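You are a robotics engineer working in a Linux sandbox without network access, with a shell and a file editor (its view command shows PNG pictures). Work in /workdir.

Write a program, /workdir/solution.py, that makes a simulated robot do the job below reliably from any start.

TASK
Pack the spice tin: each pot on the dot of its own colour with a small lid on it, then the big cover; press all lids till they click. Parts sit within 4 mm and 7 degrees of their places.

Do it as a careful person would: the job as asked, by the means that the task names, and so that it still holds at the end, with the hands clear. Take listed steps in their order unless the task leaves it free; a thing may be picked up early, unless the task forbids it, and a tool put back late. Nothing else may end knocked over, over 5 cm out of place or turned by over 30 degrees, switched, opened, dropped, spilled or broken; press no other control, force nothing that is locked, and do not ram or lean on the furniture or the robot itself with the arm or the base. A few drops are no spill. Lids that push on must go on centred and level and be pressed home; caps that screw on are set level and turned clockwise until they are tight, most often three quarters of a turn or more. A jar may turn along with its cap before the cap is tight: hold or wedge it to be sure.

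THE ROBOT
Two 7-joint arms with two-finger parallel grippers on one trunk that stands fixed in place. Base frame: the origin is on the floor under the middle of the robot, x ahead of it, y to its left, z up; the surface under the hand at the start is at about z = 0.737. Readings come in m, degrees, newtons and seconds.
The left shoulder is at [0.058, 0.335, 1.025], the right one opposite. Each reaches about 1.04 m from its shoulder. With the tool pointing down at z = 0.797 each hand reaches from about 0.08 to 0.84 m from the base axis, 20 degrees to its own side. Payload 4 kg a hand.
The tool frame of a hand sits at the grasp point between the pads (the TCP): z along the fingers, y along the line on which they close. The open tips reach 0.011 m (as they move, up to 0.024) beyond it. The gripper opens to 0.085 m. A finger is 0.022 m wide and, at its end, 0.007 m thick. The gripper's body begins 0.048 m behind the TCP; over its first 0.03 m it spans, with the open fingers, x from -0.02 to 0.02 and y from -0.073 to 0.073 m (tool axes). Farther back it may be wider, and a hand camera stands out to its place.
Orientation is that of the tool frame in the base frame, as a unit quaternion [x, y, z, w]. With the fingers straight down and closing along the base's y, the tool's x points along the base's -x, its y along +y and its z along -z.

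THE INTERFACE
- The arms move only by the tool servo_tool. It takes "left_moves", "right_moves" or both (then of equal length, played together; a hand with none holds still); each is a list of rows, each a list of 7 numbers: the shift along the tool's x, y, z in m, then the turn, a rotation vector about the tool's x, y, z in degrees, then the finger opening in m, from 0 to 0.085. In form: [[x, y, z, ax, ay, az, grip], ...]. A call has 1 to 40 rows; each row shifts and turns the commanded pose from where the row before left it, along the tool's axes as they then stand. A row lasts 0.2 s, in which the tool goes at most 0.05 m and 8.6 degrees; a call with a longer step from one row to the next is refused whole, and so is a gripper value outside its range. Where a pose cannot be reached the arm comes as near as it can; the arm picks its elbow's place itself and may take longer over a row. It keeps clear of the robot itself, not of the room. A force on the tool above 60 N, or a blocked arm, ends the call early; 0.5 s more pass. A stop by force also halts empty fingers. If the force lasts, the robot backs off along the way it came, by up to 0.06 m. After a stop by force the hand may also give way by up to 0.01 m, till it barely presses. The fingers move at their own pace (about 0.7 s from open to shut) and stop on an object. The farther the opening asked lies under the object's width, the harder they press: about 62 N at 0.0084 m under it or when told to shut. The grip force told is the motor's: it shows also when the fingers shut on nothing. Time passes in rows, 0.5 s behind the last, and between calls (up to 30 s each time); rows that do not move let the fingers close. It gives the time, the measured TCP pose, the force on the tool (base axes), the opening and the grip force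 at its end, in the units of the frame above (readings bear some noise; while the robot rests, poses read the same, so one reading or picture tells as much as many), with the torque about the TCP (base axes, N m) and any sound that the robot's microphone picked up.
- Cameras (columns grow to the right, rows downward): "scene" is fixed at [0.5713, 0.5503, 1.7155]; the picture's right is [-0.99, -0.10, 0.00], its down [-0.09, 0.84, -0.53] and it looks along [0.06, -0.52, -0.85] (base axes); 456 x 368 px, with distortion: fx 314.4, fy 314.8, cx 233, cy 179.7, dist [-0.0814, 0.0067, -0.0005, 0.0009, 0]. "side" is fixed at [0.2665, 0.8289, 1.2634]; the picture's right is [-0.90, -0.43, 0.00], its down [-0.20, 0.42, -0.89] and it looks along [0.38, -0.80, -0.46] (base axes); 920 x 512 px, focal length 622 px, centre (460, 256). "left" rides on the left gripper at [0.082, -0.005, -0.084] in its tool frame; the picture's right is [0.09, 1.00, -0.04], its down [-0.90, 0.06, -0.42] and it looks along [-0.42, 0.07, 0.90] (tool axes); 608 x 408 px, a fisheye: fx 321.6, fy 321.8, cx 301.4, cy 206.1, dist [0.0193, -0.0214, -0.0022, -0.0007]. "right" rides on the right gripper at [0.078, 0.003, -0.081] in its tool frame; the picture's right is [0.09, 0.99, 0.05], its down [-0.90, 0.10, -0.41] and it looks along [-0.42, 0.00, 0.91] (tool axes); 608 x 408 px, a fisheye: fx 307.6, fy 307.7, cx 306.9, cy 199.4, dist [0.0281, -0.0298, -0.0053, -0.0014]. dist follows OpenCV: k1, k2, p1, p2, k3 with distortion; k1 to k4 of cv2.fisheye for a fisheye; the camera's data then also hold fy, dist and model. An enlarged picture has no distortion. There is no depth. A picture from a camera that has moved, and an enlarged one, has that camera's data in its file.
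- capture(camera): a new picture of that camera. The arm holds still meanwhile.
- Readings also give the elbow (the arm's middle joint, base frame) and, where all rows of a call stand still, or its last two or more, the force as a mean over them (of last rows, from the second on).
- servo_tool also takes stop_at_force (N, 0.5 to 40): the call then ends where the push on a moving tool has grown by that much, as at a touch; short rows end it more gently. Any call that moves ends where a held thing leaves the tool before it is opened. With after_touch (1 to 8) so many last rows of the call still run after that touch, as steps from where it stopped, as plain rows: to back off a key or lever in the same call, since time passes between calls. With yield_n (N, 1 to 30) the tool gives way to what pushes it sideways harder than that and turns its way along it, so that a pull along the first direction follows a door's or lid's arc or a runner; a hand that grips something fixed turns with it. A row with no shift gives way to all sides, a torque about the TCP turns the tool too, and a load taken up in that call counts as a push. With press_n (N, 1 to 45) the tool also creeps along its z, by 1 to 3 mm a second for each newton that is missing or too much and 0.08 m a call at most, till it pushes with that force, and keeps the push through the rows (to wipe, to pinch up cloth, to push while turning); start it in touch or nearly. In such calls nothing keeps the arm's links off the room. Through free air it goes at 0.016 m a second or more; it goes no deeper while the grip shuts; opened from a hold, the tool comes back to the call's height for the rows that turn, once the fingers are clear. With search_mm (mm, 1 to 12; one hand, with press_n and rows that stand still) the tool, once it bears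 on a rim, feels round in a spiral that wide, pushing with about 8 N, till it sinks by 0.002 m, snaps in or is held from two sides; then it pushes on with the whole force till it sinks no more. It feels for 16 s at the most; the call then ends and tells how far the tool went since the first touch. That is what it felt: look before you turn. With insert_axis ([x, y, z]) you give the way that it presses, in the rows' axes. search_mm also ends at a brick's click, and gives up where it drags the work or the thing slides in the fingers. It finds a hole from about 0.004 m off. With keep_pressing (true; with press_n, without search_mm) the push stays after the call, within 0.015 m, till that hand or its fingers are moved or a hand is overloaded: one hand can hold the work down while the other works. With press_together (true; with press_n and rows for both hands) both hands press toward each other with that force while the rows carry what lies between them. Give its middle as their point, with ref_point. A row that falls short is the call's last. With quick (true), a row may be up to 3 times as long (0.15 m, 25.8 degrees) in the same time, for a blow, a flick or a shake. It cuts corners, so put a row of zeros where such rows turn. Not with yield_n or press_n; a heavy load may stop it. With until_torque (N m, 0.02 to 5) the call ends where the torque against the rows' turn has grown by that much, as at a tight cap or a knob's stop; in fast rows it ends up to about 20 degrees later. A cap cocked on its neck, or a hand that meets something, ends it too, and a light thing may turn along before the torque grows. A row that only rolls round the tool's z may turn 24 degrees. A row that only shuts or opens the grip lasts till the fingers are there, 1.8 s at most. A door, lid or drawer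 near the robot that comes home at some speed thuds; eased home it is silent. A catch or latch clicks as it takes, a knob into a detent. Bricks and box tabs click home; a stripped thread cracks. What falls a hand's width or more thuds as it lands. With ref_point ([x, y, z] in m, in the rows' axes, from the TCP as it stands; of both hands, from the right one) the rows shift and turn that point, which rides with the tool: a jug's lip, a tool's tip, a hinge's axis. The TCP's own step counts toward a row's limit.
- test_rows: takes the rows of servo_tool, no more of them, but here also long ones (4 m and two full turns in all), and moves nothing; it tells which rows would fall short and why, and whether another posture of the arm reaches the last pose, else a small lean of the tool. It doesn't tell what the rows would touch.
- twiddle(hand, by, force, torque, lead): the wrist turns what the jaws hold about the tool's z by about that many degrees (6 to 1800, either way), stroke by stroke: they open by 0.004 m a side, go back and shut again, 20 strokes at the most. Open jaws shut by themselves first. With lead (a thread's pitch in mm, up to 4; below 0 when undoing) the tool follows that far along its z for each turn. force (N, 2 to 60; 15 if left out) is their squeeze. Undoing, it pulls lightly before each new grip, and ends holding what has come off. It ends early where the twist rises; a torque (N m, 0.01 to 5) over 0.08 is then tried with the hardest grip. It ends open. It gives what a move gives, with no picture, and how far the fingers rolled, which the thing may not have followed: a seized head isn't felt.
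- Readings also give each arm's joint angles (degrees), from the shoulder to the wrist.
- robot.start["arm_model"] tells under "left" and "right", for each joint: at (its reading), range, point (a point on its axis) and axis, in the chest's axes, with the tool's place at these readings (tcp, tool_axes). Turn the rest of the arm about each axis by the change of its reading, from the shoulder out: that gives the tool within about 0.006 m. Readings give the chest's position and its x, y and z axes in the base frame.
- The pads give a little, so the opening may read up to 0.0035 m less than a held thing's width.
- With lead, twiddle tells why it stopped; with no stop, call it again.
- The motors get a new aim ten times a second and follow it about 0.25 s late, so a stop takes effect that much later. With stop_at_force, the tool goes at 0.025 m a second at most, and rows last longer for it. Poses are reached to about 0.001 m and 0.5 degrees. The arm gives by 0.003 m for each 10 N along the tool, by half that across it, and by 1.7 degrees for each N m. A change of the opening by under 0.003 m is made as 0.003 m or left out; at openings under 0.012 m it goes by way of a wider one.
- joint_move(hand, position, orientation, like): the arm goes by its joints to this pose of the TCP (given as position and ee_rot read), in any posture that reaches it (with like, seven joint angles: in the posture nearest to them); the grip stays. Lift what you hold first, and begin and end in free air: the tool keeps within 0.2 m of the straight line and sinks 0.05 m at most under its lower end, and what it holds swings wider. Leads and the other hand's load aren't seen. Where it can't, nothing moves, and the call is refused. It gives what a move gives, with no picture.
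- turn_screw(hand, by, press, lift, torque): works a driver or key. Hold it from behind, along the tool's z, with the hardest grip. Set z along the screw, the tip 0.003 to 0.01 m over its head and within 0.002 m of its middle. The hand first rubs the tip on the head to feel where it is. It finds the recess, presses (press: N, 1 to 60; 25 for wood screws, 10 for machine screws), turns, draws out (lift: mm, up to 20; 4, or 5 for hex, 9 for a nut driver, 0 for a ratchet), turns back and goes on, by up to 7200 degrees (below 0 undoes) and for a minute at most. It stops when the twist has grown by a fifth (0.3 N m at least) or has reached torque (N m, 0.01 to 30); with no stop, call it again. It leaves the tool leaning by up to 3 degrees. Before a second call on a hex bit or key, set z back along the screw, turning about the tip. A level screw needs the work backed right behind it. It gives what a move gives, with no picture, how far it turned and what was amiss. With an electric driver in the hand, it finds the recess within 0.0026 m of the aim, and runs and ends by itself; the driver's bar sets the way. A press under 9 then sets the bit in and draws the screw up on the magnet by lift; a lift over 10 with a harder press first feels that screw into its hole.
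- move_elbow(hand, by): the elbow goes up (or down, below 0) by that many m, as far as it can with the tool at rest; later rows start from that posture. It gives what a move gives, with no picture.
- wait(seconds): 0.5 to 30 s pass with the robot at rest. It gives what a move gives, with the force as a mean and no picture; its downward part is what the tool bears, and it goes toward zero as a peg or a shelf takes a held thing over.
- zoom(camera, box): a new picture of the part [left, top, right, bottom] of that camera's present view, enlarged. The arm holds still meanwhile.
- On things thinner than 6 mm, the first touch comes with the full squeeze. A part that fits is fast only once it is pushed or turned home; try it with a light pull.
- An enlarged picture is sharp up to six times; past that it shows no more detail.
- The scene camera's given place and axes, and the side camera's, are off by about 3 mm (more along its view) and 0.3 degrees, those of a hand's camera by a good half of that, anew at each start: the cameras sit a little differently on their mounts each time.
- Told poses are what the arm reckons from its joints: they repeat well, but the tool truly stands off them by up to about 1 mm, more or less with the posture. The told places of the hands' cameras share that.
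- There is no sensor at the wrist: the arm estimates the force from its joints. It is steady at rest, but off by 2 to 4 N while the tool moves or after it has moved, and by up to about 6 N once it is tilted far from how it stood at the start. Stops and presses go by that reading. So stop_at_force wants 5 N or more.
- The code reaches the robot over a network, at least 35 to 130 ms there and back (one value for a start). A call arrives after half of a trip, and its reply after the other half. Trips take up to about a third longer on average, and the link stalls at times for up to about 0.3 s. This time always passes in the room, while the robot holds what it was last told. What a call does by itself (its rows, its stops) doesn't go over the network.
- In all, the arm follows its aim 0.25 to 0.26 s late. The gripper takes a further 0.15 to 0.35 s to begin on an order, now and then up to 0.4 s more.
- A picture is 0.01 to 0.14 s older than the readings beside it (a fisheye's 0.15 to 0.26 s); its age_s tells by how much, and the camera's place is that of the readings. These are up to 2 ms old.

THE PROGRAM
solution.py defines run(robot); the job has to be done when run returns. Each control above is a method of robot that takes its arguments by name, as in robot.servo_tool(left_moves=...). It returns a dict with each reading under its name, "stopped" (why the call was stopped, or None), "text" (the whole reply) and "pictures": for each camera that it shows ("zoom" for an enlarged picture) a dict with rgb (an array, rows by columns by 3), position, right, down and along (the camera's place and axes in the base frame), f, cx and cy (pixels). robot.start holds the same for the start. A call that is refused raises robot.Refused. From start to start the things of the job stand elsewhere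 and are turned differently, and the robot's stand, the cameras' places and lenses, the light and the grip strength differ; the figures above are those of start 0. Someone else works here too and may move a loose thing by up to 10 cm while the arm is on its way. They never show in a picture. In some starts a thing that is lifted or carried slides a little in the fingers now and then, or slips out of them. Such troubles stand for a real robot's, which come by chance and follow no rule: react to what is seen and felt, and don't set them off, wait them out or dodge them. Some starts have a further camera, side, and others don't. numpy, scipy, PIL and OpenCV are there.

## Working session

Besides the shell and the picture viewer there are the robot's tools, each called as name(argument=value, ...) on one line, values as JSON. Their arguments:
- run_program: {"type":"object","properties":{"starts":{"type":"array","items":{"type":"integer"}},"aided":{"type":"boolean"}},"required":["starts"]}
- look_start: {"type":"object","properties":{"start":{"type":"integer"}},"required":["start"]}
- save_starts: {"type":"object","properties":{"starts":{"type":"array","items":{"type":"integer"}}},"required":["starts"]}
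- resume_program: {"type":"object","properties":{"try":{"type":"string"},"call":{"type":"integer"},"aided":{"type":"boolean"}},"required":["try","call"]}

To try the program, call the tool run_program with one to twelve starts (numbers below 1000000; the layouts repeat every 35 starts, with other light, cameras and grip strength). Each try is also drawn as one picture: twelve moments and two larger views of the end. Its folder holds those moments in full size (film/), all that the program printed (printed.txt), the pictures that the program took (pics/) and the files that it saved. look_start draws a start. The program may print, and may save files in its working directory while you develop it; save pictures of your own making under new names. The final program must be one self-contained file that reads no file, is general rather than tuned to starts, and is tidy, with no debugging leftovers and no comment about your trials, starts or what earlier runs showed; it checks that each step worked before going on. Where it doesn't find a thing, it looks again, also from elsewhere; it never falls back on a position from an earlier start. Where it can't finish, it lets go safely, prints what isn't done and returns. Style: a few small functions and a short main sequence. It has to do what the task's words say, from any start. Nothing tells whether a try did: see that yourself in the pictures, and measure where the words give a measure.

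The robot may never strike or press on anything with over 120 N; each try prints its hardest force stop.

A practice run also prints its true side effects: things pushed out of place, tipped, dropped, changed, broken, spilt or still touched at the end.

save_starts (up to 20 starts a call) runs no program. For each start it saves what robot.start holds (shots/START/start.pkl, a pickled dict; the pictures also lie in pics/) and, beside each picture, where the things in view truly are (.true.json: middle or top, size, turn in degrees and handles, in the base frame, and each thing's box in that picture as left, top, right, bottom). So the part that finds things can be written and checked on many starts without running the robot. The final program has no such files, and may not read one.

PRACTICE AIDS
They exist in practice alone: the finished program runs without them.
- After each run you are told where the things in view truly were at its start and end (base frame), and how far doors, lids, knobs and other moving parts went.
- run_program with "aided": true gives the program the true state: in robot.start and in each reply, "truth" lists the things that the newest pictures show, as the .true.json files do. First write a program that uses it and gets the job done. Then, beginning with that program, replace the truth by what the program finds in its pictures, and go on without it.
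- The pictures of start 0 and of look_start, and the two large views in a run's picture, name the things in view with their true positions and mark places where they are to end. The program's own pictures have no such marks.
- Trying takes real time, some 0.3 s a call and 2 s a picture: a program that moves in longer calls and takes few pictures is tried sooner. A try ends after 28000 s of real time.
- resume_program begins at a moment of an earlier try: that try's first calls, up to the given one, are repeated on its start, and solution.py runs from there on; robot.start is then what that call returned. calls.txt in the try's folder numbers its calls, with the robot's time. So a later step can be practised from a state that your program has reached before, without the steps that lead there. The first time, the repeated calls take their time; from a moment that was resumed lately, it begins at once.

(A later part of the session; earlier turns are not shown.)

run_program(starts=[200,201,202,203,204,205,206,207,208,209,210,211])

```text
start 200: the program ran to its end; ended at 480 s after 277 calls; force stops 0; side effects: none; picture: runs/016_start200/film.png
truly, at the start (base frame, m): spice tin middle [0.718, -0.024, 0.779], turned -117.0 degrees; turmeric pot middle [0.749, 0.25, 0.769], turned -95.0 degrees; chilli pot middle [0.743, 0.177, 0.769], turned -24.0 degrees; coriander pot middle [0.656, 0.27, 0.769], turned 67.0 degrees; mustard pot middle [0.682, 0.372, 0.769], turned 22.0 degrees; salt pot middle [0.56, 0.295, 0.769], turned -8.0 degrees; cumin pot middle [0.538, 0.2, 0.769], turned 133.0 degrees; lentil pot middle [0.641, 0.197, 0.769], turned -65.0 degrees; pot lid middle [0.591, 0.384, 0.76], turned -133.0 degrees; pot lid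 middle [0.79, 0.332, 0.76], turned 98.0 degrees; pot lid middle [0.59, -0.168, 0.76], turned -9.0 degrees; pot lid middle [0.554, -0.242, 0.76], turned -123.0 degrees; pot lid middle [0.534, -0.341, 0.76], turned -16.0 degrees; pot lid middle [0.664, -0.176, 0.76], turned -28.0 degrees; pot lid middle [0.77, -0.205, 0.76], turned -144.0 degrees; tin cover middle [0.673, -0.316, 0.768], turned 151.0 degrees
truly, at the end (base frame, m): spice tin middle [0.719, -0.024, 0.779], turned -118.0 degrees; turmeric pot middle [0.72, -0.024, 0.77], turned -118.0 degrees; chilli pot middle [0.69, -0.081, 0.77], turned -45.0 degrees; coriander pot middle [0.755, -0.078, 0.77], turned 41.0 degrees; mustard pot middle [0.785, -0.021, 0.77], turned -8.0 degrees; salt pot middle [0.751, 0.034, 0.77], turned -29.0 degrees; cumin pot middle [0.685, 0.032, 0.77], turned 123.0 degrees; lentil pot middle [0.656, -0.026, 0.77], turned -84.0 degrees; pot lid middle [0.72, -0.024, 0.796], turned -168.0 degrees; pot lid middle [0.751, 0.034, 0.796], turned 74.0 degrees; pot lid middle [0.785, -0.021, 0.796], turned 8.0 degrees; pot lid middle [0.685, 0.032, 0.796], turned -82.0 degrees; pot lid middle [0.69, -0.081, 0.796], turned 26.0 degrees; pot lid middle [0.656, -0.026, 0.796], turned -20.0 degrees; pot lid middle [0.755, -0.078, 0.796], turned -111.0 degrees; tin cover middle [0.719, -0.024, 0.823], turned 174.0 degrees
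The tin is packed and all lids have clicked.

start 201: the program ran to its end; ended at 504 s after 305 calls; force stops 0; side effects: none; picture: runs/016_start201/film.png
truly, at the start (base frame, m): spice tin middle [0.682, -0.12, 0.764], turned -89.0 degrees; turmeric pot middle [0.664, 0.205, 0.755], turned 30.0 degrees; chilli pot middle [0.592, 0.2, 0.755], turned -136.0 degrees; coriander pot middle [0.546, 0.136, 0.755], turned 44.0 degrees; mustard pot middle [0.728, 0.27, 0.755], turned 131.0 degrees; salt pot middle [0.649, 0.115, 0.755], turned -104.0 degrees; cumin pot middle [0.747, 0.07, 0.755], turned -110.0 degrees; lentil pot middle [0.767, 0.179, 0.755], turned 127.0 degrees; pot lid middle [0.487, 0.206, 0.743], turned -56.0 degrees; pot lid middle [0.803, 0.264, 0.747], turned -117.0 degrees; pot lid middle [0.569, -0.277, 0.747], turned -2.0 degrees; pot lid middle [0.573, -0.396, 0.747], turned 127.0 degrees; pot lid middle [0.385, -0.402, 0.743], turned 95.0 degrees; pot lid middle [0.649, -0.307, 0.747], turned -25.0 degrees; pot lid middle [0.775, -0.292, 0.747], turned -143.0 degrees; tin cover middle [0.705, -0.442, 0.754], turned -66.0 degrees
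truly, at the end (base frame, m): spice tin middle [0.682, -0.12, 0.764], turned -89.0 degrees; turmeric pot middle [0.683, -0.121, 0.755], turned 6.0 degrees; chilli pot middle [0.683, -0.179, 0.755], turned -167.0 degrees; coriander pot middle [0.733, -0.149, 0.755], turned 15.0 degrees; mustard pot middle [0.732, -0.09, 0.755], turned 103.0 degrees; salt pot middle [0.681, -0.061, 0.755], turned -116.0 degrees; cumin pot middle [0.631, -0.092, 0.755], turned -125.0 degrees; lentil pot middle [0.632, -0.15, 0.755], turned 99.0 degrees; pot lid middle [0.683, -0.121, 0.779], turned -75.0 degrees; pot lid middle [0.732, -0.09, 0.779], turned -144.0 degrees; pot lid middle [0.681, -0.061, 0.779], turned 24.0 degrees; pot lid middle [0.632, -0.15, 0.779], turned -173.0 degrees; pot lid middle [0.733, -0.149, 0.779], turned 120.0 degrees; pot lid middle [0.631, -0.092, 0.779], turned 29.0 degrees; pot lid middle [0.683, -0.179, 0.779], turned -132.0 degrees; tin cover middle [0.682, -0.12, 0.803], turned -37.0 degrees
Trouble: the fingers are empty.
Trouble: the small lid has moved.
The tin is packed and all lids have clicked.

start 202: the program ran to its end; ended at 514 s after 309 calls; force stops 0; side effects: none; picture: runs/016_start202/film.png
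truly, at the start (base frame, m): spice tin middle [0.677, -0.014, 0.776], turned -168.0 degrees; turmeric pot middle [0.728, 0.186, 0.767], turned -131.0 degrees; chilli pot middle [0.545, 0.188, 0.767], turned 161.0 degrees; coriander pot middle [0.61, 0.393, 0.767], turned -54.0 degrees; mustard pot middle [0.73, 0.284, 0.767], turned -78.0 degrees; salt pot middle [0.641, 0.194, 0.767], turned -136.0 degrees; cumin pot middle [0.533, 0.281, 0.767], turned -40.0 degrees; lentil pot middle [0.632, 0.303, 0.767], turned -86.0 degrees; pot lid middle [0.387, 0.232, 0.754], turned -147.0 degrees; pot lid middle [0.736, 0.361, 0.758], turned -141.0 degrees; pot lid middle [0.57, -0.218, 0.758], turned 172.0 degrees; pot lid middle [0.565, -0.295, 0.758], turned -41.0 degrees; pot lid middle [0.463, -0.197, 0.754], turned 142.0 degrees; pot lid middle [0.654, -0.206, 0.758], turned -129.0 degrees; pot lid middle [0.764, -0.197, 0.758], turned -101.0 degrees; tin cover middle [0.73, -0.342, 0.766], turned -66.0 degrees
truly, at the end (base frame, m): spice tin middle [0.679, -0.014, 0.776], turned -168.0 degrees; turmeric pot middle [0.679, -0.014, 0.767], turned -146.0 degrees; chilli pot middle [0.616, -0.027, 0.767], turned 144.0 degrees; coriander pot middle [0.659, -0.075, 0.767], turned -95.0 degrees; mustard pot middle [0.724, -0.062, 0.767], turned -104.0 degrees; salt pot middle [0.743, -0.002, 0.767], turned -149.0 degrees; cumin pot middle [0.7, 0.047, 0.767], turned -58.0 degrees; lentil pot middle [0.637, 0.034, 0.767], turned -111.0 degrees; pot lid middle [0.679, -0.014, 0.793], turned -157.0 degrees; pot lid middle [0.7, 0.047, 0.793], turned -168.0 degrees; pot lid middle [0.637, 0.034, 0.793], turned -128.0 degrees; pot lid middle [0.659, -0.075, 0.793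], turned 15.0 degrees; pot lid middle [0.743, -0.002, 0.793], turned 167.0 degrees; pot lid middle [0.616, -0.027, 0.793], turned -81.0 degrees; pot lid middle [0.724, -0.062, 0.793], turned -47.0 degrees; tin cover middle [0.679, -0.014, 0.82], turned -37.0 degrees
Trouble: the fingers are empty.
The tin is packed and all lids have clicked.

start 203: the program ran to its end; ended at 487 s after 285 calls; force stops 0; side effects: none; picture: runs/016_start203/film.png
truly, at the start (base frame, m): spice tin middle [0.591, 0.081, 0.774], turned 11.0 degrees; turmeric pot middle [0.538, 0.404, 0.766], turned 120.0 degrees; chilli pot middle [0.713, 0.238, 0.766], turned 75.0 degrees; coriander pot middle [0.734, 0.344, 0.766], turned 162.0 degrees; mustard pot middle [0.528, 0.31, 0.766], turned -17.0 degrees; salt pot middle [0.686, 0.44, 0.766], turned 4.0 degrees; cumin pot middle [0.622, 0.264, 0.766], turned -136.0 degrees; lentil pot middle [0.656, 0.346, 0.766], turned -135.0 degrees; pot lid middle [0.408, 0.364, 0.752], turned -80.0 degrees; pot lid middle [0.783, 0.398, 0.756], turned 26.0 degrees; pot lid middle [0.547, -0.211, 0.756], turned 11.0 degrees; pot lid middle [0.588, -0.276, 0.756], turned -65.0 degrees; pot lid middle [0.465, -0.3, 0.752], turned -8.0 degrees; pot lid middle [0.635, -0.17, 0.756], turned 104.0 degrees; pot lid middle [0.722, -0.106, 0.756], turned 62.0 degrees; tin cover middle [0.774, -0.253, 0.765], turned 160.0 degrees
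truly, at the end (base frame, m): spice tin middle [0.591, 0.082, 0.774], turned 11.0 degrees; turmeric pot middle [0.591, 0.082, 0.765], turned 86.0 degrees; chilli pot middle [0.654, 0.093, 0.765], turned 60.0 degrees; coriander pot middle [0.612, 0.141, 0.765], turned 144.0 degrees; mustard pot middle [0.55, 0.13, 0.765], turned -36.0 degrees; salt pot middle [0.529, 0.07, 0.765], turned -36.0 degrees; cumin pot middle [0.57, 0.022, 0.765], turned -160.0 degrees; lentil pot middle [0.633, 0.033, 0.765], turned -164.0 degrees; pot lid middle [0.591, 0.082, 0.791], turned -111.0 degrees; pot lid middle [0.654, 0.093, 0.791], turned -2.0 degrees; pot lid middle [0.612, 0.141, 0.791], turned 71.0 degrees; pot lid middle [0.633, 0.033, 0.791], turned -7.0 degrees; pot lid middle [0.55, 0.13, 0.791], turned 59.0 degrees; pot lid middle [0.529, 0.07, 0.791], turned 116.0 degrees; pot lid middle [0.57, 0.022, 0.791], turned 106.0 degrees; tin cover middle [0.591, 0.082, 0.817], turned -169.0 degrees
The tin is packed and all lids have clicked.

start 204: the program ran to its end; ended at 488 s after 285 calls; force stops 0; side effects: none; picture: runs/016_start204/film.png
truly, at the start (base frame, m): spice tin middle [0.663, -0.024, 0.783], turned -78.0 degrees; turmeric pot middle [0.651, 0.207, 0.774], turned 80.0 degrees; chilli pot middle [0.775, 0.258, 0.774], turned -139.0 degrees; coriander pot middle [0.545, 0.222, 0.774], turned -107.0 degrees; mustard pot middle [0.766, 0.131, 0.774], turned -16.0 degrees; salt pot middle [0.561, 0.333, 0.774], turned -62.0 degrees; cumin pot middle [0.702, 0.361, 0.774], turned 90.0 degrees; lentil pot middle [0.666, 0.281, 0.774], turned 117.0 degrees; pot lid middle [0.592, 0.413, 0.765], turned -113.0 degrees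; pot lid middle [0.794, 0.349, 0.765], turned 9.0 degrees; pot lid middle [0.562, -0.239, 0.765], turned -76.0 degrees; pot lid middle [0.585, -0.32, 0.765], turned 22.0 degrees; pot lid middle [0.425, -0.366, 0.761], turned 180.0 degrees; pot lid middle [0.681, -0.213, 0.765], turned -154.0 degrees; pot lid middle [0.784, -0.187, 0.765], turned -8.0 degrees; tin cover middle [0.786, -0.351, 0.773], turned -134.0 degrees
truly, at the end (base frame, m): spice tin middle [0.666, -0.025, 0.783], turned -78.0 degrees; turmeric pot middle [0.666, -0.024, 0.774], turned 60.0 degrees; chilli pot middle [0.68, -0.086, 0.774], turned -167.0 degrees; coriander pot middle [0.725, -0.044, 0.774], turned -132.0 degrees; mustard pot middle [0.712, 0.017, 0.774], turned -27.0 degrees; salt pot middle [0.652, 0.037, 0.774], turned -88.0 degrees; cumin pot middle [0.606, -0.006, 0.774], turned 56.0 degrees; lentil pot middle [0.62, -0.067, 0.774], turned 86.0 degrees; pot lid middle [0.666, -0.024, 0.799], turned -153.0 degrees; pot lid middle [0.712, 0.017, 0.799], turned -18.0 degrees; pot lid middle [0.652, 0.037, 0.799], turned -37.0 degrees; pot lid middle [0.62, -0.067, 0.799], turned 61.0 degrees; pot lid middle [0.725, -0.044, 0.799], turned -151.0 degrees; pot lid middle [0.606, -0.006, 0.799], turned -122.0 degrees; pot lid middle [0.68, -0.086, 0.799], turned 22.0 degrees; tin cover middle [0.666, -0.025, 0.826], turned -106.0 degrees
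The tin is packed and all lids have clicked.

start 205: the program ran to its end; ended at 488 s after 297 calls; force stops 0; side effects: none; picture: runs/016_start205/film.png
truly, at the start (base frame, m): spice tin middle [0.65, 0.002, 0.771], turned -67.0 degrees; turmeric pot middle [0.746, 0.29, 0.761], turned 100.0 degrees; chilli pot middle [0.531, 0.31, 0.761], turned -8.0 degrees; coriander pot middle [0.537, 0.199, 0.761], turned -114.0 degrees; mustard pot middle [0.706, 0.198, 0.761], turned 54.0 degrees; salt pot middle [0.625, 0.191, 0.761], turned 102.0 degrees; cumin pot middle [0.624, 0.269, 0.761], turned 101.0 degrees; lentil pot middle [0.626, 0.377, 0.761], turned -46.0 degrees; pot lid middle [0.346, 0.325, 0.748], turned 77.0 degrees; pot lid middle [0.722, 0.384, 0.752], turned 143.0 degrees; pot lid middle [0.566, -0.207, 0.752], turned -38.0 degrees; pot lid middle [0.557, -0.277, 0.752], turned 164.0 degrees; pot lid middle [0.404, -0.253, 0.748], turned -36.0 degrees; pot lid middle [0.649, -0.196, 0.752], turned 168.0 degrees; pot lid middle [0.736, -0.194, 0.752], turned -139.0 degrees; tin cover middle [0.71, -0.347, 0.76], turned 38.0 degrees
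truly, at the end (base frame, m): spice tin middle [0.654, 0.0, 0.771], turned -67.0 degrees; turmeric pot middle [0.655, 0.001, 0.762], turned 73.0 degrees; chilli pot middle [0.68, -0.058, 0.762], turned -38.0 degrees; coriander pot middle [0.717, -0.007, 0.762], turned -136.0 degrees; mustard pot middle [0.692, 0.051, 0.762], turned 42.0 degrees; salt pot middle [0.629, 0.059, 0.762], turned 91.0 degrees; cumin pot middle [0.591, 0.008, 0.762], turned 76.0 degrees; lentil pot middle [0.617, -0.05, 0.762], turned -85.0 degrees; pot lid middle [0.655, 0.001, 0.787], turned 139.0 degrees; pot lid middle [0.629, 0.059, 0.787], turned 112.0 degrees; pot lid middle [0.591, 0.008, 0.787], turned 10.0 degrees; pot lid middle [0.717, -0.007, 0.787], turned 175.0 degrees; pot lid middle [0.692, 0.051, 0.787], turned -6.0 degrees; pot lid middle [0.617, -0.05, 0.787], turned -148.0 degrees; pot lid middle [0.68, -0.058, 0.787], turned -91.0 degrees; tin cover middle [0.654, 0.0, 0.814], turned 69.0 degrees
Trouble: the fingers are empty.
The tin is packed and all lids have clicked.

start 206: the program ran to its end; ended at 537 s after 311 calls; force stops 0; side effects: none; picture: runs/016_start206/film.png
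truly, at the start (base frame, m): spice tin middle [0.648, -0.048, 0.775], turned -97.0 degrees; turmeric pot middle [0.64, 0.164, 0.766], turned 143.0 degrees; chilli pot middle [0.787, 0.205, 0.766], turned 26.0 degrees; coriander pot middle [0.68, 0.224, 0.766], turned -43.0 degrees; mustard pot middle [0.732, 0.104, 0.766], turned 26.0 degrees; salt pot middle [0.541, 0.163, 0.766], turned 162.0 degrees; cumin pot middle [0.558, 0.277, 0.766], turned 159.0 degrees; lentil pot middle [0.65, 0.317, 0.766], turned 39.0 degrees; pot lid middle [0.461, 0.252, 0.753], turned 66.0 degrees; pot lid middle [0.792, 0.292, 0.757], turned 131.0 degrees; pot lid middle [0.552, -0.238, 0.757], turned -56.0 degrees; pot lid middle [0.543, -0.343, 0.757], turned -160.0 degrees; pot lid middle [0.452, -0.246, 0.753], turned 175.0 degrees; pot lid middle [0.667, -0.224, 0.757], turned -12.0 degrees; pot lid middle [0.746, -0.237, 0.757], turned 145.0 degrees; tin cover middle [0.688, -0.382, 0.765], turned 104.0 degrees
truly, at the end (base frame, m): spice tin middle [0.65, -0.048, 0.775], turned -97.0 degrees; turmeric pot middle [0.65, -0.048, 0.766], turned 126.0 degrees; chilli pot middle [0.642, -0.11, 0.766], turned -1.0 degrees; coriander pot middle [0.701, -0.086, 0.766], turned -67.0 degrees; mustard pot middle [0.708, -0.022, 0.766], turned 17.0 degrees; salt pot middle [0.657, 0.015, 0.766], turned 154.0 degrees; cumin pot middle [0.599, -0.01, 0.766], turned 133.0 degrees; lentil pot middle [0.591, -0.073, 0.766], turned 3.0 degrees; pot lid middle [0.65, -0.048, 0.792], turned 45.0 degrees; pot lid middle [0.657, 0.015, 0.792], turned 107.0 degrees; pot lid middle [0.599, -0.01, 0.792], turned -8.0 degrees; pot lid middle [0.642, -0.11, 0.792], turned -105.0 degrees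; pot lid middle [0.708, -0.022, 0.792], turned -132.0 degrees; pot lid middle [0.591, -0.073, 0.792], turned 30.0 degrees; pot lid middle [0.701, -0.086, 0.792], turned -166.0 degrees; tin cover middle [0.65, -0.048, 0.818], turned 134.0 degrees
Trouble: the small lid has moved.
The tin is packed and all lids have clicked.

start 207: the program ran to its end; ended at 539 s after 327 calls; force stops 0; side effects: none; picture: runs/016_start207/film.png
truly, at the start (base frame, m): spice tin middle [0.58, -0.067, 0.781], turned -99.0 degrees; turmeric pot middle [0.58, 0.21, 0.772], turned -138.0 degrees; chilli pot middle [0.549, 0.145, 0.772], turned 4.0 degrees; coriander pot middle [0.759, 0.12, 0.772], turned 137.0 degrees; mustard pot middle [0.653, 0.238, 0.772], turned 107.0 degrees; salt pot middle [0.639, 0.115, 0.772], turned 96.0 degrees; cumin pot middle [0.689, 0.328, 0.772], turned -137.0 degrees; lentil pot middle [0.744, 0.205, 0.772], turned 178.0 degrees; pot lid middle [0.406, 0.156, 0.759], turned -91.0 degrees; pot lid middle [0.799, 0.301, 0.763], turned -68.0 degrees; pot lid middle [0.543, -0.268, 0.763], turned -59.0 degrees; pot lid middle [0.524, -0.355, 0.763], turned 65.0 degrees; pot lid middle [0.433, -0.334, 0.759], turned -59.0 degrees; pot lid middle [0.612, -0.282, 0.763], turned -94.0 degrees; pot lid middle [0.726, -0.271, 0.763], turned 4.0 degrees; tin cover middle [0.659, -0.419, 0.771], turned -35.0 degrees
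truly, at the end (base frame, m): spice tin middle [0.58, -0.067, 0.781], turned -99.0 degrees; turmeric pot middle [0.581, -0.067, 0.772], turned -162.0 degrees; chilli pot middle [0.571, -0.127, 0.772], turned -18.0 degrees; coriander pot middle [0.628, -0.105, 0.772], turned 116.0 degrees; mustard pot middle [0.637, -0.045, 0.772], turned 82.0 degrees; salt pot middle [0.59, -0.007, 0.772], turned 84.0 degrees; cumin pot middle [0.534, -0.029, 0.772], turned -174.0 degrees; lentil pot middle [0.524, -0.089, 0.772], turned 146.0 degrees; pot lid middle [0.581, -0.067, 0.797], turned -101.0 degrees; pot lid middle [0.637, -0.045, 0.797], turned -99.0 degrees; pot lid middle [0.534, -0.029, 0.797], turned -10.0 degrees; pot lid middle [0.571, -0.127, 0.797], turned 89.0 degrees; pot lid middle [0.59, -0.007, 0.797], turned 5.0 degrees; pot lid middle [0.524, -0.089, 0.797], turned -48.0 degrees; pot lid middle [0.628, -0.105, 0.797], turned 50.0 degrees; tin cover middle [0.58, -0.067, 0.822], turned 0.0 degrees
Trouble: the fingers are empty.
Trouble: the small lid has moved.
Trouble: the fingers are empty.
The tin is packed and all lids have clicked.

start 208: the program ran to its end; ended at 392 s after 232 calls; force stops 0; side effects: none; picture: runs/016_start208/film.png
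truly, at the start (base frame, m): spice tin middle [0.674, 0.104, 0.765], turned -74.0 degrees; turmeric pot middle [0.742, 0.289, 0.756], turned 162.0 degrees; chilli pot middle [0.649, 0.289, 0.756], turned 98.0 degrees; coriander pot middle [0.601, 0.413, 0.756], turned -84.0 degrees; mustard pot middle [0.769, 0.353, 0.756], turned 133.0 degrees; salt pot middle [0.691, 0.489, 0.756], turned 145.0 degrees; cumin pot middle [0.7, 0.388, 0.756], turned 121.0 degrees; lentil pot middle [0.545, 0.355, 0.756], turned 119.0 degrees; pot lid middle [0.451, 0.387, 0.743], turned 33.0 degrees; pot lid middle [0.761, 0.466, 0.747], turned -96.0 degrees; pot lid middle [0.599, -0.055, 0.747], turned -104.0 degrees; pot lid middle [0.602, -0.148, 0.747], turned -45.0 degrees; pot lid middle [0.442, -0.183, 0.743], turned -132.0 degrees; pot lid middle [0.679, -0.076, 0.747], turned 76.0 degrees; pot lid middle [0.779, -0.067, 0.747], turned 169.0 degrees; tin cover middle [0.735, -0.209, 0.755], turned 63.0 degrees
truly, at the end (base frame, m): spice tin middle [0.674, 0.104, 0.765], turned -74.0 degrees; turmeric pot middle [0.675, 0.104, 0.756], turned 146.0 degrees; chilli pot middle [0.692, 0.045, 0.756], turned 77.0 degrees; coriander pot middle [0.734, 0.09, 0.756], turned -112.0 degrees; mustard pot middle [0.717, 0.149, 0.756], turned 115.0 degrees; salt pot middle [0.658, 0.163, 0.756], turned 115.0 degrees; cumin pot middle [0.615, 0.119, 0.756], turned 94.0 degrees; lentil pot middle [0.632, 0.06, 0.756], turned 91.0 degrees; pot lid middle [0.675, 0.104, 0.781], turned 3.0 degrees; pot lid middle [0.658, 0.163, 0.781], turned -119.0 degrees; pot lid middle [0.717, 0.149, 0.781], turned -91.0 degrees; pot lid middle [0.615, 0.119, 0.781], turned -25.0 degrees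; pot lid middle [0.734, 0.09, 0.781], turned -98.0 degrees; pot lid middle [0.632, 0.06, 0.781], turned 78.0 degrees; pot lid middle [0.692, 0.045, 0.781], turned -140.0 degrees; tin cover middle [0.674, 0.104, 0.806], turned 89.0 degrees
The tin is packed and all lids have clicked.

start 209: the program ran to its end; ended at 394 s after 241 calls; force stops 0; side effects: none; picture: runs/016_start209/film.png
truly, at the start (base frame, m): spice tin middle [0.694, 0.08, 0.774], turned -90.0 degrees; turmeric pot middle [0.745, 0.277, 0.764], turned 5.0 degrees; chilli pot middle [0.687, 0.493, 0.764], turned 106.0 degrees; coriander pot middle [0.575, 0.392, 0.764], turned 176.0 degrees; mustard pot middle [0.764, 0.352, 0.764], turned -131.0 degrees; salt pot middle [0.669, 0.261, 0.764], turned -18.0 degrees; cumin pot middle [0.581, 0.294, 0.764], turned 122.0 degrees; lentil pot middle [0.654, 0.386, 0.764], turned -127.0 degrees; pot lid middle [0.609, 0.497, 0.755], turned 81.0 degrees; pot lid middle [0.807, 0.463, 0.755], turned -19.0 degrees; pot lid middle [0.582, -0.104, 0.755], turned 96.0 degrees; pot lid middle [0.61, -0.182, 0.755], turned 77.0 degrees; pot lid middle [0.488, -0.148, 0.751], turned 78.0 degrees; pot lid middle [0.677, -0.076, 0.755], turned 126.0 degrees; pot lid middle [0.8, -0.073, 0.755], turned 140.0 degrees; tin cover middle [0.758, -0.243, 0.763], turned -20.0 degrees
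truly, at the end (base frame, m): spice tin middle [0.694, 0.08, 0.774], turned -90.0 degrees; turmeric pot middle [0.695, 0.08, 0.765], turned -13.0 degrees; chilli pot middle [0.695, 0.013, 0.765], turned 65.0 degrees; coriander pot middle [0.752, 0.047, 0.765], turned 147.0 degrees; mustard pot middle [0.753, 0.115, 0.765], turned -149.0 degrees; salt pot middle [0.695, 0.147, 0.765], turned -27.0 degrees; cumin pot middle [0.637, 0.114, 0.765], turned 106.0 degrees; lentil pot middle [0.637, 0.047, 0.765], turned -159.0 degrees; pot lid middle [0.695, 0.08, 0.792], turned 42.0 degrees; pot lid middle [0.637, 0.047, 0.792], turned -56.0 degrees; pot lid middle [0.753, 0.115, 0.792], turned 119.0 degrees; pot lid middle [0.637, 0.114, 0.792], turned 100.0 degrees; pot lid middle [0.752, 0.047, 0.792], turned 104.0 degrees; pot lid middle [0.695, 0.147, 0.792], turned 144.0 degrees; pot lid middle [0.695, 0.013, 0.792], turned -179.0 degrees; tin cover middle [0.694, 0.08, 0.82], turned 6.0 degrees
The tin is packed and all lids have clicked.

start 210: the program ran to its end; ended at 451 s after 264 calls; force stops 0; side effects: none; picture: runs/016_start210/film.png
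truly, at the start (base frame, m): spice tin middle [0.671, -0.038, 0.768], turned -118.0 degrees; turmeric pot middle [0.569, 0.298, 0.76], turned -92.0 degrees; chilli pot middle [0.748, 0.269, 0.76], turned 177.0 degrees; coriander pot middle [0.76, 0.16, 0.76], turned 92.0 degrees; mustard pot middle [0.65, 0.295, 0.76], turned -56.0 degrees; salt pot middle [0.69, 0.163, 0.76], turned 132.0 degrees; cumin pot middle [0.684, 0.383, 0.76], turned 179.0 degrees; lentil pot middle [0.561, 0.166, 0.76], turned -84.0 degrees; pot lid middle [0.582, 0.383, 0.751], turned -134.0 degrees; pot lid middle [0.793, 0.356, 0.751], turned 142.0 degrees; pot lid middle [0.564, -0.245, 0.751], turned -166.0 degrees; pot lid middle [0.569, -0.322, 0.751], turned -132.0 degrees; pot lid middle [0.597, -0.411, 0.751], turned 66.0 degrees; pot lid middle [0.644, -0.202, 0.751], turned 64.0 degrees; pot lid middle [0.724, -0.187, 0.751], turned 84.0 degrees; tin cover middle [0.714, -0.336, 0.759], turned -66.0 degrees
truly, at the end (base frame, m): spice tin middle [0.672, -0.037, 0.768], turned -118.0 degrees; turmeric pot middle [0.672, -0.037, 0.76], turned -119.0 degrees; chilli pot middle [0.643, -0.09, 0.76], turned 147.0 degrees; coriander pot middle [0.703, -0.089, 0.76], turned 74.0 degrees; mustard pot middle [0.732, -0.036, 0.76], turned -82.0 degrees; salt pot middle [0.7, 0.015, 0.76], turned 121.0 degrees; cumin pot middle [0.64, 0.013, 0.76], turned 145.0 degrees; lentil pot middle [0.612, -0.039, 0.76], turned -99.0 degrees; pot lid middle [0.672, -0.037, 0.784], turned -171.0 degrees; pot lid middle [0.732, -0.036, 0.784], turned 111.0 degrees; pot lid middle [0.7, 0.015, 0.784], turned -114.0 degrees; pot lid middle [0.612, -0.039, 0.784], turned -86.0 degrees; pot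 lid middle [0.703, -0.089, 0.784], turned 131.0 degrees; pot lid middle [0.64, 0.013, 0.784], turned 73.0 degrees; pot lid middle [0.643, -0.09, 0.784], turned 135.0 degrees; tin cover middle [0.672, -0.037, 0.809], turned -40.0 degrees
The tin is packed and all lids have clicked.

start 211: the program ran to its end; ended at 438 s after 272 calls; force stops 0; side effects: none; picture: runs/016_start211/film.png
truly, at the start (base frame, m): spice tin middle [0.647, -0.113, 0.781], turned -154.0 degrees; turmeric pot middle [0.758, 0.158, 0.773], turned -137.0 degrees; chilli pot middle [0.571, 0.118, 0.773], turned 107.0 degrees; coriander pot middle [0.568, 0.205, 0.773], turned -134.0 degrees; mustard pot middle [0.669, 0.098, 0.773], turned 173.0 degrees; salt pot middle [0.69, 0.194, 0.773], turned -95.0 degrees; cumin pot middle [0.75, 0.083, 0.773], turned 34.0 degrees; lentil pot middle [0.7, 0.287, 0.773], turned -158.0 degrees; pot lid middle [0.598, 0.326, 0.764], turned -88.0 degrees; pot lid middle [0.797, 0.273, 0.764], turned -145.0 degrees; pot lid middle [0.591, -0.265, 0.764], turned 84.0 degrees; pot lid middle [0.565, -0.336, 0.764], turned 117.0 degrees; pot lid middle [0.43, -0.362, 0.76], turned 143.0 degrees; pot lid middle [0.665, -0.264, 0.764], turned 86.0 degrees; pot lid middle [0.768, -0.309, 0.764], turned 40.0 degrees; tin cover middle [0.694, -0.43, 0.772], turned 34.0 degrees
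truly, at the end (base frame, m): spice tin middle [0.647, -0.113, 0.781], turned -154.0 degrees; turmeric pot middle [0.647, -0.112, 0.772], turned -159.0 degrees; chilli pot middle [0.593, -0.139, 0.772], turned 86.0 degrees; coriander pot middle [0.644, -0.172, 0.772], turned -165.0 degrees; mustard pot middle [0.699, -0.146, 0.772], turned 153.0 degrees; salt pot middle [0.702, -0.085, 0.772], turned -116.0 degrees; cumin pot middle [0.651, -0.051, 0.772], turned 20.0 degrees; lentil pot middle [0.596, -0.078, 0.772], turned 168.0 degrees; pot lid middle [0.647, -0.112, 0.797], turned -124.0 degrees; pot lid middle [0.702, -0.085, 0.797], turned -167.0 degrees; pot lid middle [0.596, -0.078, 0.797], turned 114.0 degrees; pot lid middle [0.593, -0.139, 0.797], turned 138.0 degrees; pot lid middle [0.651, -0.051, 0.797], turned -171.0 degrees; pot lid middle [0.644, -0.172, 0.797], turned 64.0 degrees; pot lid middle [0.699, -0.146, 0.797], turned 54.0 degrees; tin cover middle [0.647, -0.113, 0.822], turned 63.0 degrees
Trouble: the small lid has moved.
The tin is packed and all lids have clicked.
```

```bash
cd /workdir && ls runs/016_start207 runs/016_start207/pics | head -40; head -5 runs/016_start207/calls.txt; cat runs/016_start207/printed.txt; cat logs.py | head -30; cat mont.py | head -30
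```

```text
runs/016_start207:
calls.txt
film
film.png
pics
printed.txt
solution.py

runs/016_start207/pics:
000_left.json
000_left.png
000_right.json
000_right.png
000_scene.json
000_scene.png
000_side.json
000_side.png
006_left.json
006_left.png
008_left.json
008_left.png
011_left.json
011_left.png
013_left.json
013_left.png
017_right.json
017_right.png
019_right.json
019_right.png
022_right.json
022_right.png
024_right.json
024_right.png
027_right.json
027_right.png
029_right.json
029_right.png
031_right.json
031_right.png
035_left.json
1 7.1 s joint_move
2 14.6 s joint_move
3 16.2 s servo_tool
4 16.3 s capture
5 18.6 s servo_tool
Trouble: the fingers are empty.
Trouble: the small lid has moved.
Trouble: the fingers are empty.
The tin is packed and all lids have clicked.
import pickle,cv2,numpy as np
def loadlog(d):
    L=pickle.load(open(d+'/log.pkl','rb'))
    for e in L: e['pic']['rgb']=cv2.imdecode(e['pic']['rgb'],1)
    return L
def tagged(e,i=''):
    im=e['pic']['rgb'][:,:,::-1].copy();cv2.putText(im,f"{i} {e['arm'][0]} {e['tag']}",(40,20),0,0.6,(0,255,255),2);return im
import sys,cv2,numpy as np
def mont(files,out,cols=3,scale=1):
    ims=[cv2.imread(f) if isinstance(f,str) else f for f in files]
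    h=max(i.shape[0] for i in ims);w=max(i.shape[1] for i in ims)
    rows=(len(ims)+cols-1)//cols
    M=np.zeros((rows*h,cols*w,3),np.uint8)
    for k,i in enumerate(ims):
        M[k//cols*h:k//cols*h+i.shape[0],k%cols*w:k%cols*w+i.shape[1]]=i
    if scale!=1: M=cv2.resize(M,None,fx=scale,fy=scale,interpolation=cv2.INTER_AREA if scale<1 else cv2.INTER_CUBIC)
    cv2.imwrite(out,M)
if __name__=='__main__':
    mont(sys.argv[4:],sys.argv[1],int(sys.argv[2]),float(sys.argv[3]))
```

View /workdir/runs/016_start207/film.png

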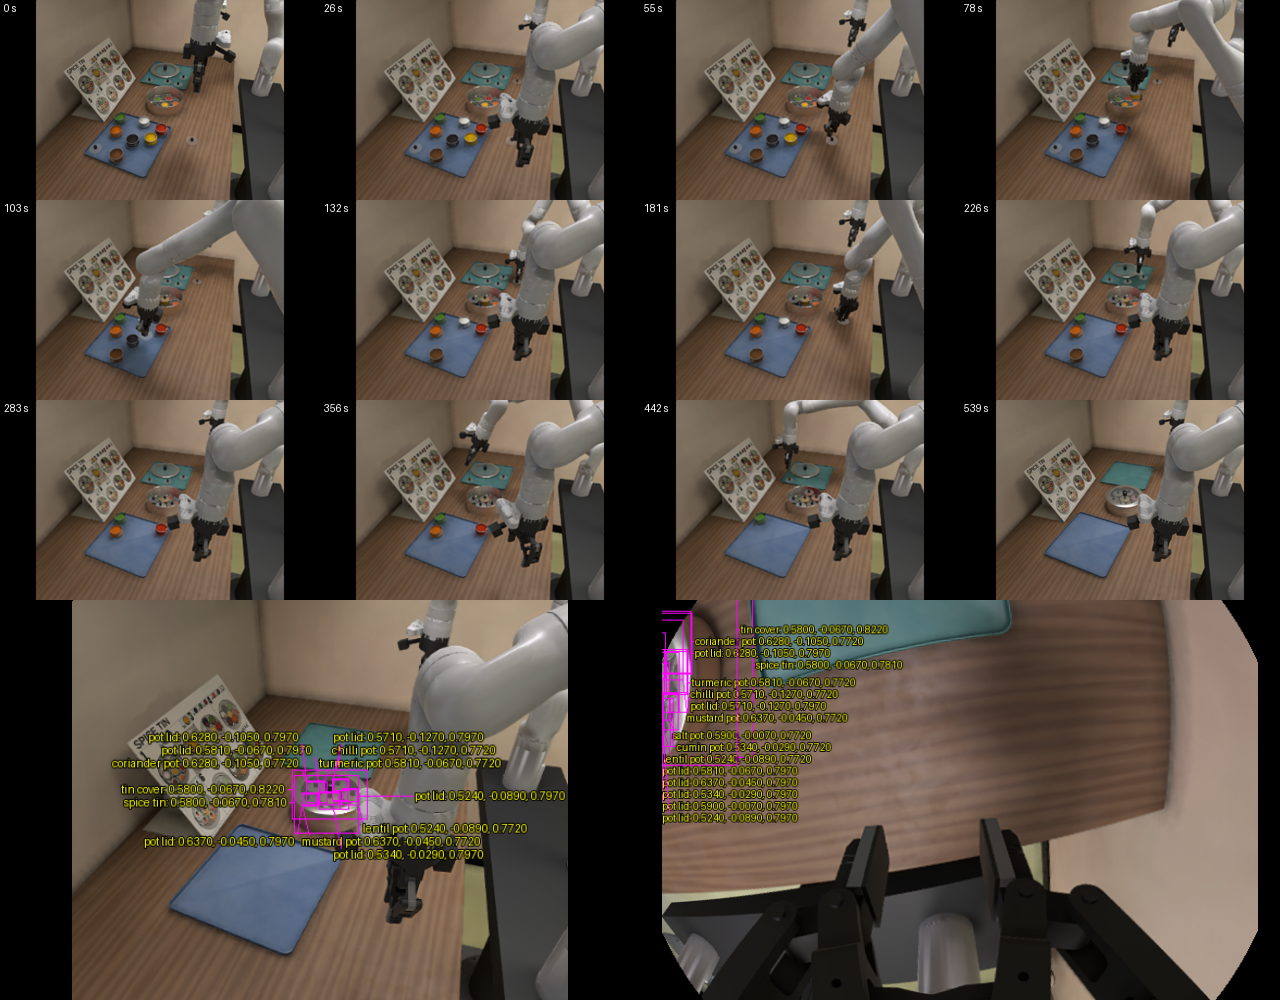

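```bash
cd /workdir && cat main.py dbg.py > solution.py
```

```text
(no output)
```

run_program(starts=[201,202,205,207], aided=true)

```text
start 201: the program ran to its end; ended at 442 s after 266 calls; force stops 0; side effects: none; picture: runs/017_start201/film.png
truly, at the start (base frame, m): spice tin middle [0.682, -0.12, 0.764], turned -89.0 degrees; turmeric pot middle [0.664, 0.205, 0.755], turned 30.0 degrees; chilli pot middle [0.592, 0.2, 0.755], turned -136.0 degrees; coriander pot middle [0.546, 0.136, 0.755], turned 44.0 degrees; mustard pot middle [0.728, 0.27, 0.755], turned 131.0 degrees; salt pot middle [0.649, 0.115, 0.755], turned -104.0 degrees; cumin pot middle [0.747, 0.07, 0.755], turned -110.0 degrees; lentil pot middle [0.767, 0.179, 0.755], turned 127.0 degrees; pot lid middle [0.487, 0.206, 0.743], turned -56.0 degrees; pot lid middle [0.803, 0.264, 0.747], turned -117.0 degrees; pot lid middle [0.569, -0.277, 0.747], turned -2.0 degrees; pot lid middle [0.573, -0.396, 0.747], turned 127.0 degrees; pot lid middle [0.385, -0.402, 0.743], turned 95.0 degrees; pot lid middle [0.649, -0.307, 0.747], turned -25.0 degrees; pot lid middle [0.775, -0.292, 0.747], turned -143.0 degrees; tin cover middle [0.705, -0.442, 0.754], turned -66.0 degrees
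truly, at the end (base frame, m): spice tin middle [0.682, -0.12, 0.764], turned -89.0 degrees; turmeric pot middle [0.683, -0.12, 0.755], turned 6.0 degrees; chilli pot middle [0.684, -0.178, 0.755], turned -167.0 degrees; coriander pot middle [0.734, -0.148, 0.755], turned 15.0 degrees; mustard pot middle [0.734, -0.089, 0.755], turned 104.0 degrees; salt pot middle [0.682, -0.062, 0.755], turned -117.0 degrees; cumin pot middle [0.631, -0.091, 0.755], turned -125.0 degrees; lentil pot middle [0.632, -0.149, 0.755], turned 99.0 degrees; pot lid middle [0.683, -0.12, 0.779], turned -74.0 degrees; pot lid middle [0.734, -0.089, 0.779], turned -144.0 degrees; pot lid middle [0.682, -0.062, 0.779], turned 52.0 degrees; pot lid middle [0.632, -0.149, 0.779], turned -173.0 degrees; pot lid middle [0.734, -0.148, 0.779], turned 120.0 degrees; pot lid middle [0.631, -0.091, 0.779], turned 25.0 degrees; pot lid middle [0.684, -0.178, 0.779], turned -133.0 degrees; tin cover middle [0.682, -0.12, 0.803], turned -37.0 degrees
5] w=0.0389 J=[  0   3  14 114  -2  58   4] []
The tin is packed and all lids have clicked.
                                                                                                                                                                                                                                                                                                                                                                                                                                                                                                                                                                                                                                                                                                                                                                                                                                                                                                                                                                                                                                                                                                                                                                                                                                                                                                                          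                                                                                                                                                                                                                                                                                                                                                                                                                                                                                                                                                                                                                                                                                                                                                                                                                                                                                                                                                                                                                                                                  TROUBLES [] OFF [1.0, 0.7, 1.5, 1.4, 0.7, 1.5, 1.4] LID [26, 26, 26, 26, 26, 26, 26] COVER 0.0 42.0 TILT []

start 202: the program ran to its end; ended at 494 s after 294 calls; force stops 0; side effects: none; picture: runs/017_start202/film.png
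truly, at the start (base frame, m): spice tin middle [0.677, -0.014, 0.776], turned -168.0 degrees; turmeric pot middle [0.728, 0.186, 0.767], turned -131.0 degrees; chilli pot middle [0.545, 0.188, 0.767], turned 161.0 degrees; coriander pot middle [0.61, 0.393, 0.767], turned -54.0 degrees; mustard pot middle [0.73, 0.284, 0.767], turned -78.0 degrees; salt pot middle [0.641, 0.194, 0.767], turned -136.0 degrees; cumin pot middle [0.533, 0.281, 0.767], turned -40.0 degrees; lentil pot middle [0.632, 0.303, 0.767], turned -86.0 degrees; pot lid middle [0.387, 0.232, 0.754], turned -147.0 degrees; pot lid middle [0.736, 0.361, 0.758], turned -141.0 degrees; pot lid middle [0.57, -0.218, 0.758], turned 172.0 degrees; pot lid middle [0.565, -0.295, 0.758], turned -41.0 degrees; pot lid middle [0.463, -0.197, 0.754], turned 142.0 degrees; pot lid middle [0.654, -0.206, 0.758], turned -129.0 degrees; pot lid middle [0.764, -0.197, 0.758], turned -101.0 degrees; tin cover middle [0.73, -0.342, 0.766], turned -66.0 degrees
truly, at the end (base frame, m): spice tin middle [0.685, -0.016, 0.776], turned -168.0 degrees; turmeric pot middle [0.684, -0.016, 0.767], turned -148.0 degrees; chilli pot middle [0.622, -0.028, 0.767], turned 145.0 degrees; coriander pot middle [0.664, -0.077, 0.767], turned -95.0 degrees; mustard pot middle [0.729, -0.065, 0.767], turned -106.0 degrees; salt pot middle [0.748, -0.003, 0.767], turned -149.0 degrees; cumin pot middle [0.706, 0.045, 0.767], turned -57.0 degrees; lentil pot middle [0.642, 0.032, 0.767], turned -110.0 degrees; pot lid middle [0.684, -0.016, 0.793], turned -158.0 degrees; pot lid middle [0.706, 0.045, 0.793], turned -167.0 degrees; pot lid middle [0.642, 0.032, 0.793], turned -132.0 degrees; pot lid middle [0.664, -0.077,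 0.793], turned 15.0 degrees; pot lid middle [0.748, -0.003, 0.793], turned 168.0 degrees; pot lid middle [0.622, -0.028, 0.793], turned -78.0 degrees; pot lid middle [0.729, -0.065, 0.793], turned -65.0 degrees; tin cover middle [0.685, -0.016, 0.82], turned -33.0 degrees
4   2  17 115  -1  58   2] ['stops so far: 2']
The tin is packed and all lids have clicked.
                                                                                                                                                                                                                                                                                                                                                                                                                                                                                                                                                                                                                                                                                                                                                                                                                                                                                                                                                                                                                                                                                                                                                                                                                                                                                                                                                                                                                                                                                                                                                                                                                                                                                                                                                                                                                                                                                                                                                                                                                                                                                                                  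                                                                                                                                                                                                                                                                          TROUBLES [] OFF [1.0, 1.3, 0.8, 0.9, 1.3, 0.7, 1.7] LID [25, 25, 25, 25, 25, 25, 25] COVER 0.0 42.9 TILT []

start 205: the program ran to its end; ended at 498 s after 305 calls; force stops 0; side effects: none; picture: runs/017_start205/film.png
truly, at the start (base frame, m): spice tin middle [0.65, 0.002, 0.771], turned -67.0 degrees; turmeric pot middle [0.746, 0.29, 0.761], turned 100.0 degrees; chilli pot middle [0.531, 0.31, 0.761], turned -8.0 degrees; coriander pot middle [0.537, 0.199, 0.761], turned -114.0 degrees; mustard pot middle [0.706, 0.198, 0.761], turned 54.0 degrees; salt pot middle [0.625, 0.191, 0.761], turned 102.0 degrees; cumin pot middle [0.624, 0.269, 0.761], turned 101.0 degrees; lentil pot middle [0.626, 0.377, 0.761], turned -46.0 degrees; pot lid middle [0.346, 0.325, 0.748], turned 77.0 degrees; pot lid middle [0.722, 0.384, 0.752], turned 143.0 degrees; pot lid middle [0.566, -0.207, 0.752], turned -38.0 degrees; pot lid middle [0.557, -0.277, 0.752], turned 164.0 degrees; pot lid middle [0.404, -0.253, 0.748], turned -36.0 degrees; pot lid middle [0.649, -0.196, 0.752], turned 168.0 degrees; pot lid middle [0.736, -0.194, 0.752], turned -139.0 degrees; tin cover middle [0.71, -0.347, 0.76], turned 38.0 degrees
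truly, at the end (base frame, m): spice tin middle [0.654, 0.001, 0.771], turned -66.0 degrees; turmeric pot middle [0.654, 0.001, 0.762], turned 74.0 degrees; chilli pot middle [0.679, -0.057, 0.762], turned -38.0 degrees; coriander pot middle [0.716, -0.006, 0.762], turned -136.0 degrees; mustard pot middle [0.691, 0.053, 0.762], turned 42.0 degrees; salt pot middle [0.628, 0.059, 0.762], turned 91.0 degrees; cumin pot middle [0.591, 0.007, 0.762], turned 76.0 degrees; lentil pot middle [0.617, -0.05, 0.762], turned -85.0 degrees; pot lid middle [0.654, 0.001, 0.787], turned 140.0 degrees; pot lid middle [0.691, 0.053, 0.787], turned 114.0 degrees; pot lid middle [0.628, 0.059, 0.787], turned 7.0 degrees; pot lid middle [0.591, 0.007, 0.787], turned -135.0 degrees; pot lid middle [0.716, -0.006, 0.787], turned -24.0 degrees; pot lid middle [0.617, -0.05, 0.787], turned -148.0 degrees; pot lid middle [0.679, -0.057, 0.787], turned -88.0 degrees; tin cover middle [0.654, 0.001, 0.814], turned 65.0 degrees
5 115  -1  57   3] []
The tin is packed and all lids have clicked.
                                                                                                                                                                                                                                                                                                                                                                                                                                                                                                                                                                                                                                                                                                                                                                                                                                                                                                                                                                                                                                                                                                                                                                                                                                                                                                                                                               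                                                                                                                                                                                                                                                                                                                                                                                                                                                                                                                                                                                                                                                                                                                                                                                                                                                                                                                                                                                                                             TROUBLES ['the small lid has moved'] OFF [0.0, 1.8, 0.7, 0.6, 1.1, 1.1, 1.2] LID [25, 25, 25, 25, 25, 25, 25] COVER 0.0 42.6 TILT []

start 207: the program ran to its end; ended at 504 s after 298 calls; force stops 0; side effects: none; picture: runs/017_start207/film.png
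truly, at the start (base frame, m): spice tin middle [0.58, -0.067, 0.781], turned -99.0 degrees; turmeric pot middle [0.58, 0.21, 0.772], turned -138.0 degrees; chilli pot middle [0.549, 0.145, 0.772], turned 4.0 degrees; coriander pot middle [0.759, 0.12, 0.772], turned 137.0 degrees; mustard pot middle [0.653, 0.238, 0.772], turned 107.0 degrees; salt pot middle [0.639, 0.115, 0.772], turned 96.0 degrees; cumin pot middle [0.689, 0.328, 0.772], turned -137.0 degrees; lentil pot middle [0.744, 0.205, 0.772], turned 178.0 degrees; pot lid middle [0.406, 0.156, 0.759], turned -91.0 degrees; pot lid middle [0.799, 0.301, 0.763], turned -68.0 degrees; pot lid middle [0.543, -0.268, 0.763], turned -59.0 degrees; pot lid middle [0.524, -0.355, 0.763], turned 65.0 degrees; pot lid middle [0.433, -0.334, 0.759], turned -59.0 degrees; pot lid middle [0.612, -0.282, 0.763], turned -94.0 degrees; pot lid middle [0.726, -0.271, 0.763], turned 4.0 degrees; tin cover middle [0.659, -0.419, 0.771], turned -35.0 degrees
truly, at the end (base frame, m): spice tin middle [0.58, -0.067, 0.781], turned -99.0 degrees; turmeric pot middle [0.58, -0.066, 0.772], turned -162.0 degrees; chilli pot middle [0.571, -0.126, 0.772], turned -19.0 degrees; coriander pot middle [0.628, -0.104, 0.772], turned 116.0 degrees; mustard pot middle [0.636, -0.045, 0.772], turned 83.0 degrees; salt pot middle [0.589, -0.007, 0.772], turned 84.0 degrees; cumin pot middle [0.533, -0.029, 0.772], turned -175.0 degrees; lentil pot middle [0.524, -0.089, 0.772], turned 147.0 degrees; pot lid middle [0.58, -0.066, 0.797], turned -101.0 degrees; pot lid middle [0.636, -0.045, 0.797], turned -93.0 degrees; pot lid middle [0.533, -0.029, 0.797], turned -11.0 degrees; pot lid middle [0.524, -0.089, 0.797], turned 121.0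 degrees; pot lid middle [0.589, -0.007, 0.797], turned 6.0 degrees; pot lid middle [0.571, -0.126, 0.797], turned -79.0 degrees; pot lid middle [0.628, -0.104, 0.797], turned 50.0 degrees; tin cover middle [0.58, -0.067, 0.822], turned 0.0 degrees
8 115  -1  58   2] []
The tin is packed and all lids have clicked.
                                                                                                                                                                                                                                                                                                                                                                                                                                                                                                                                                                                                                                                                                                                                                                                                                                                                                                                                                                                                                                                                                                                                                                                                                                                                                                                                                                                                                                                                                                                                                                                                                                                                                                                                                                                                                                                                                                                                                                                                                                                                                                                                                                    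                                                                                                                                                                                                                        TROUBLES ['the small lid has moved'] OFF [1.0, 1.6, 1.2, 0.8, 0.8, 1.2, 1.6] LID [26, 26, 26, 26, 26, 26, 26] COVER 0.0 42.5 TILT []
```

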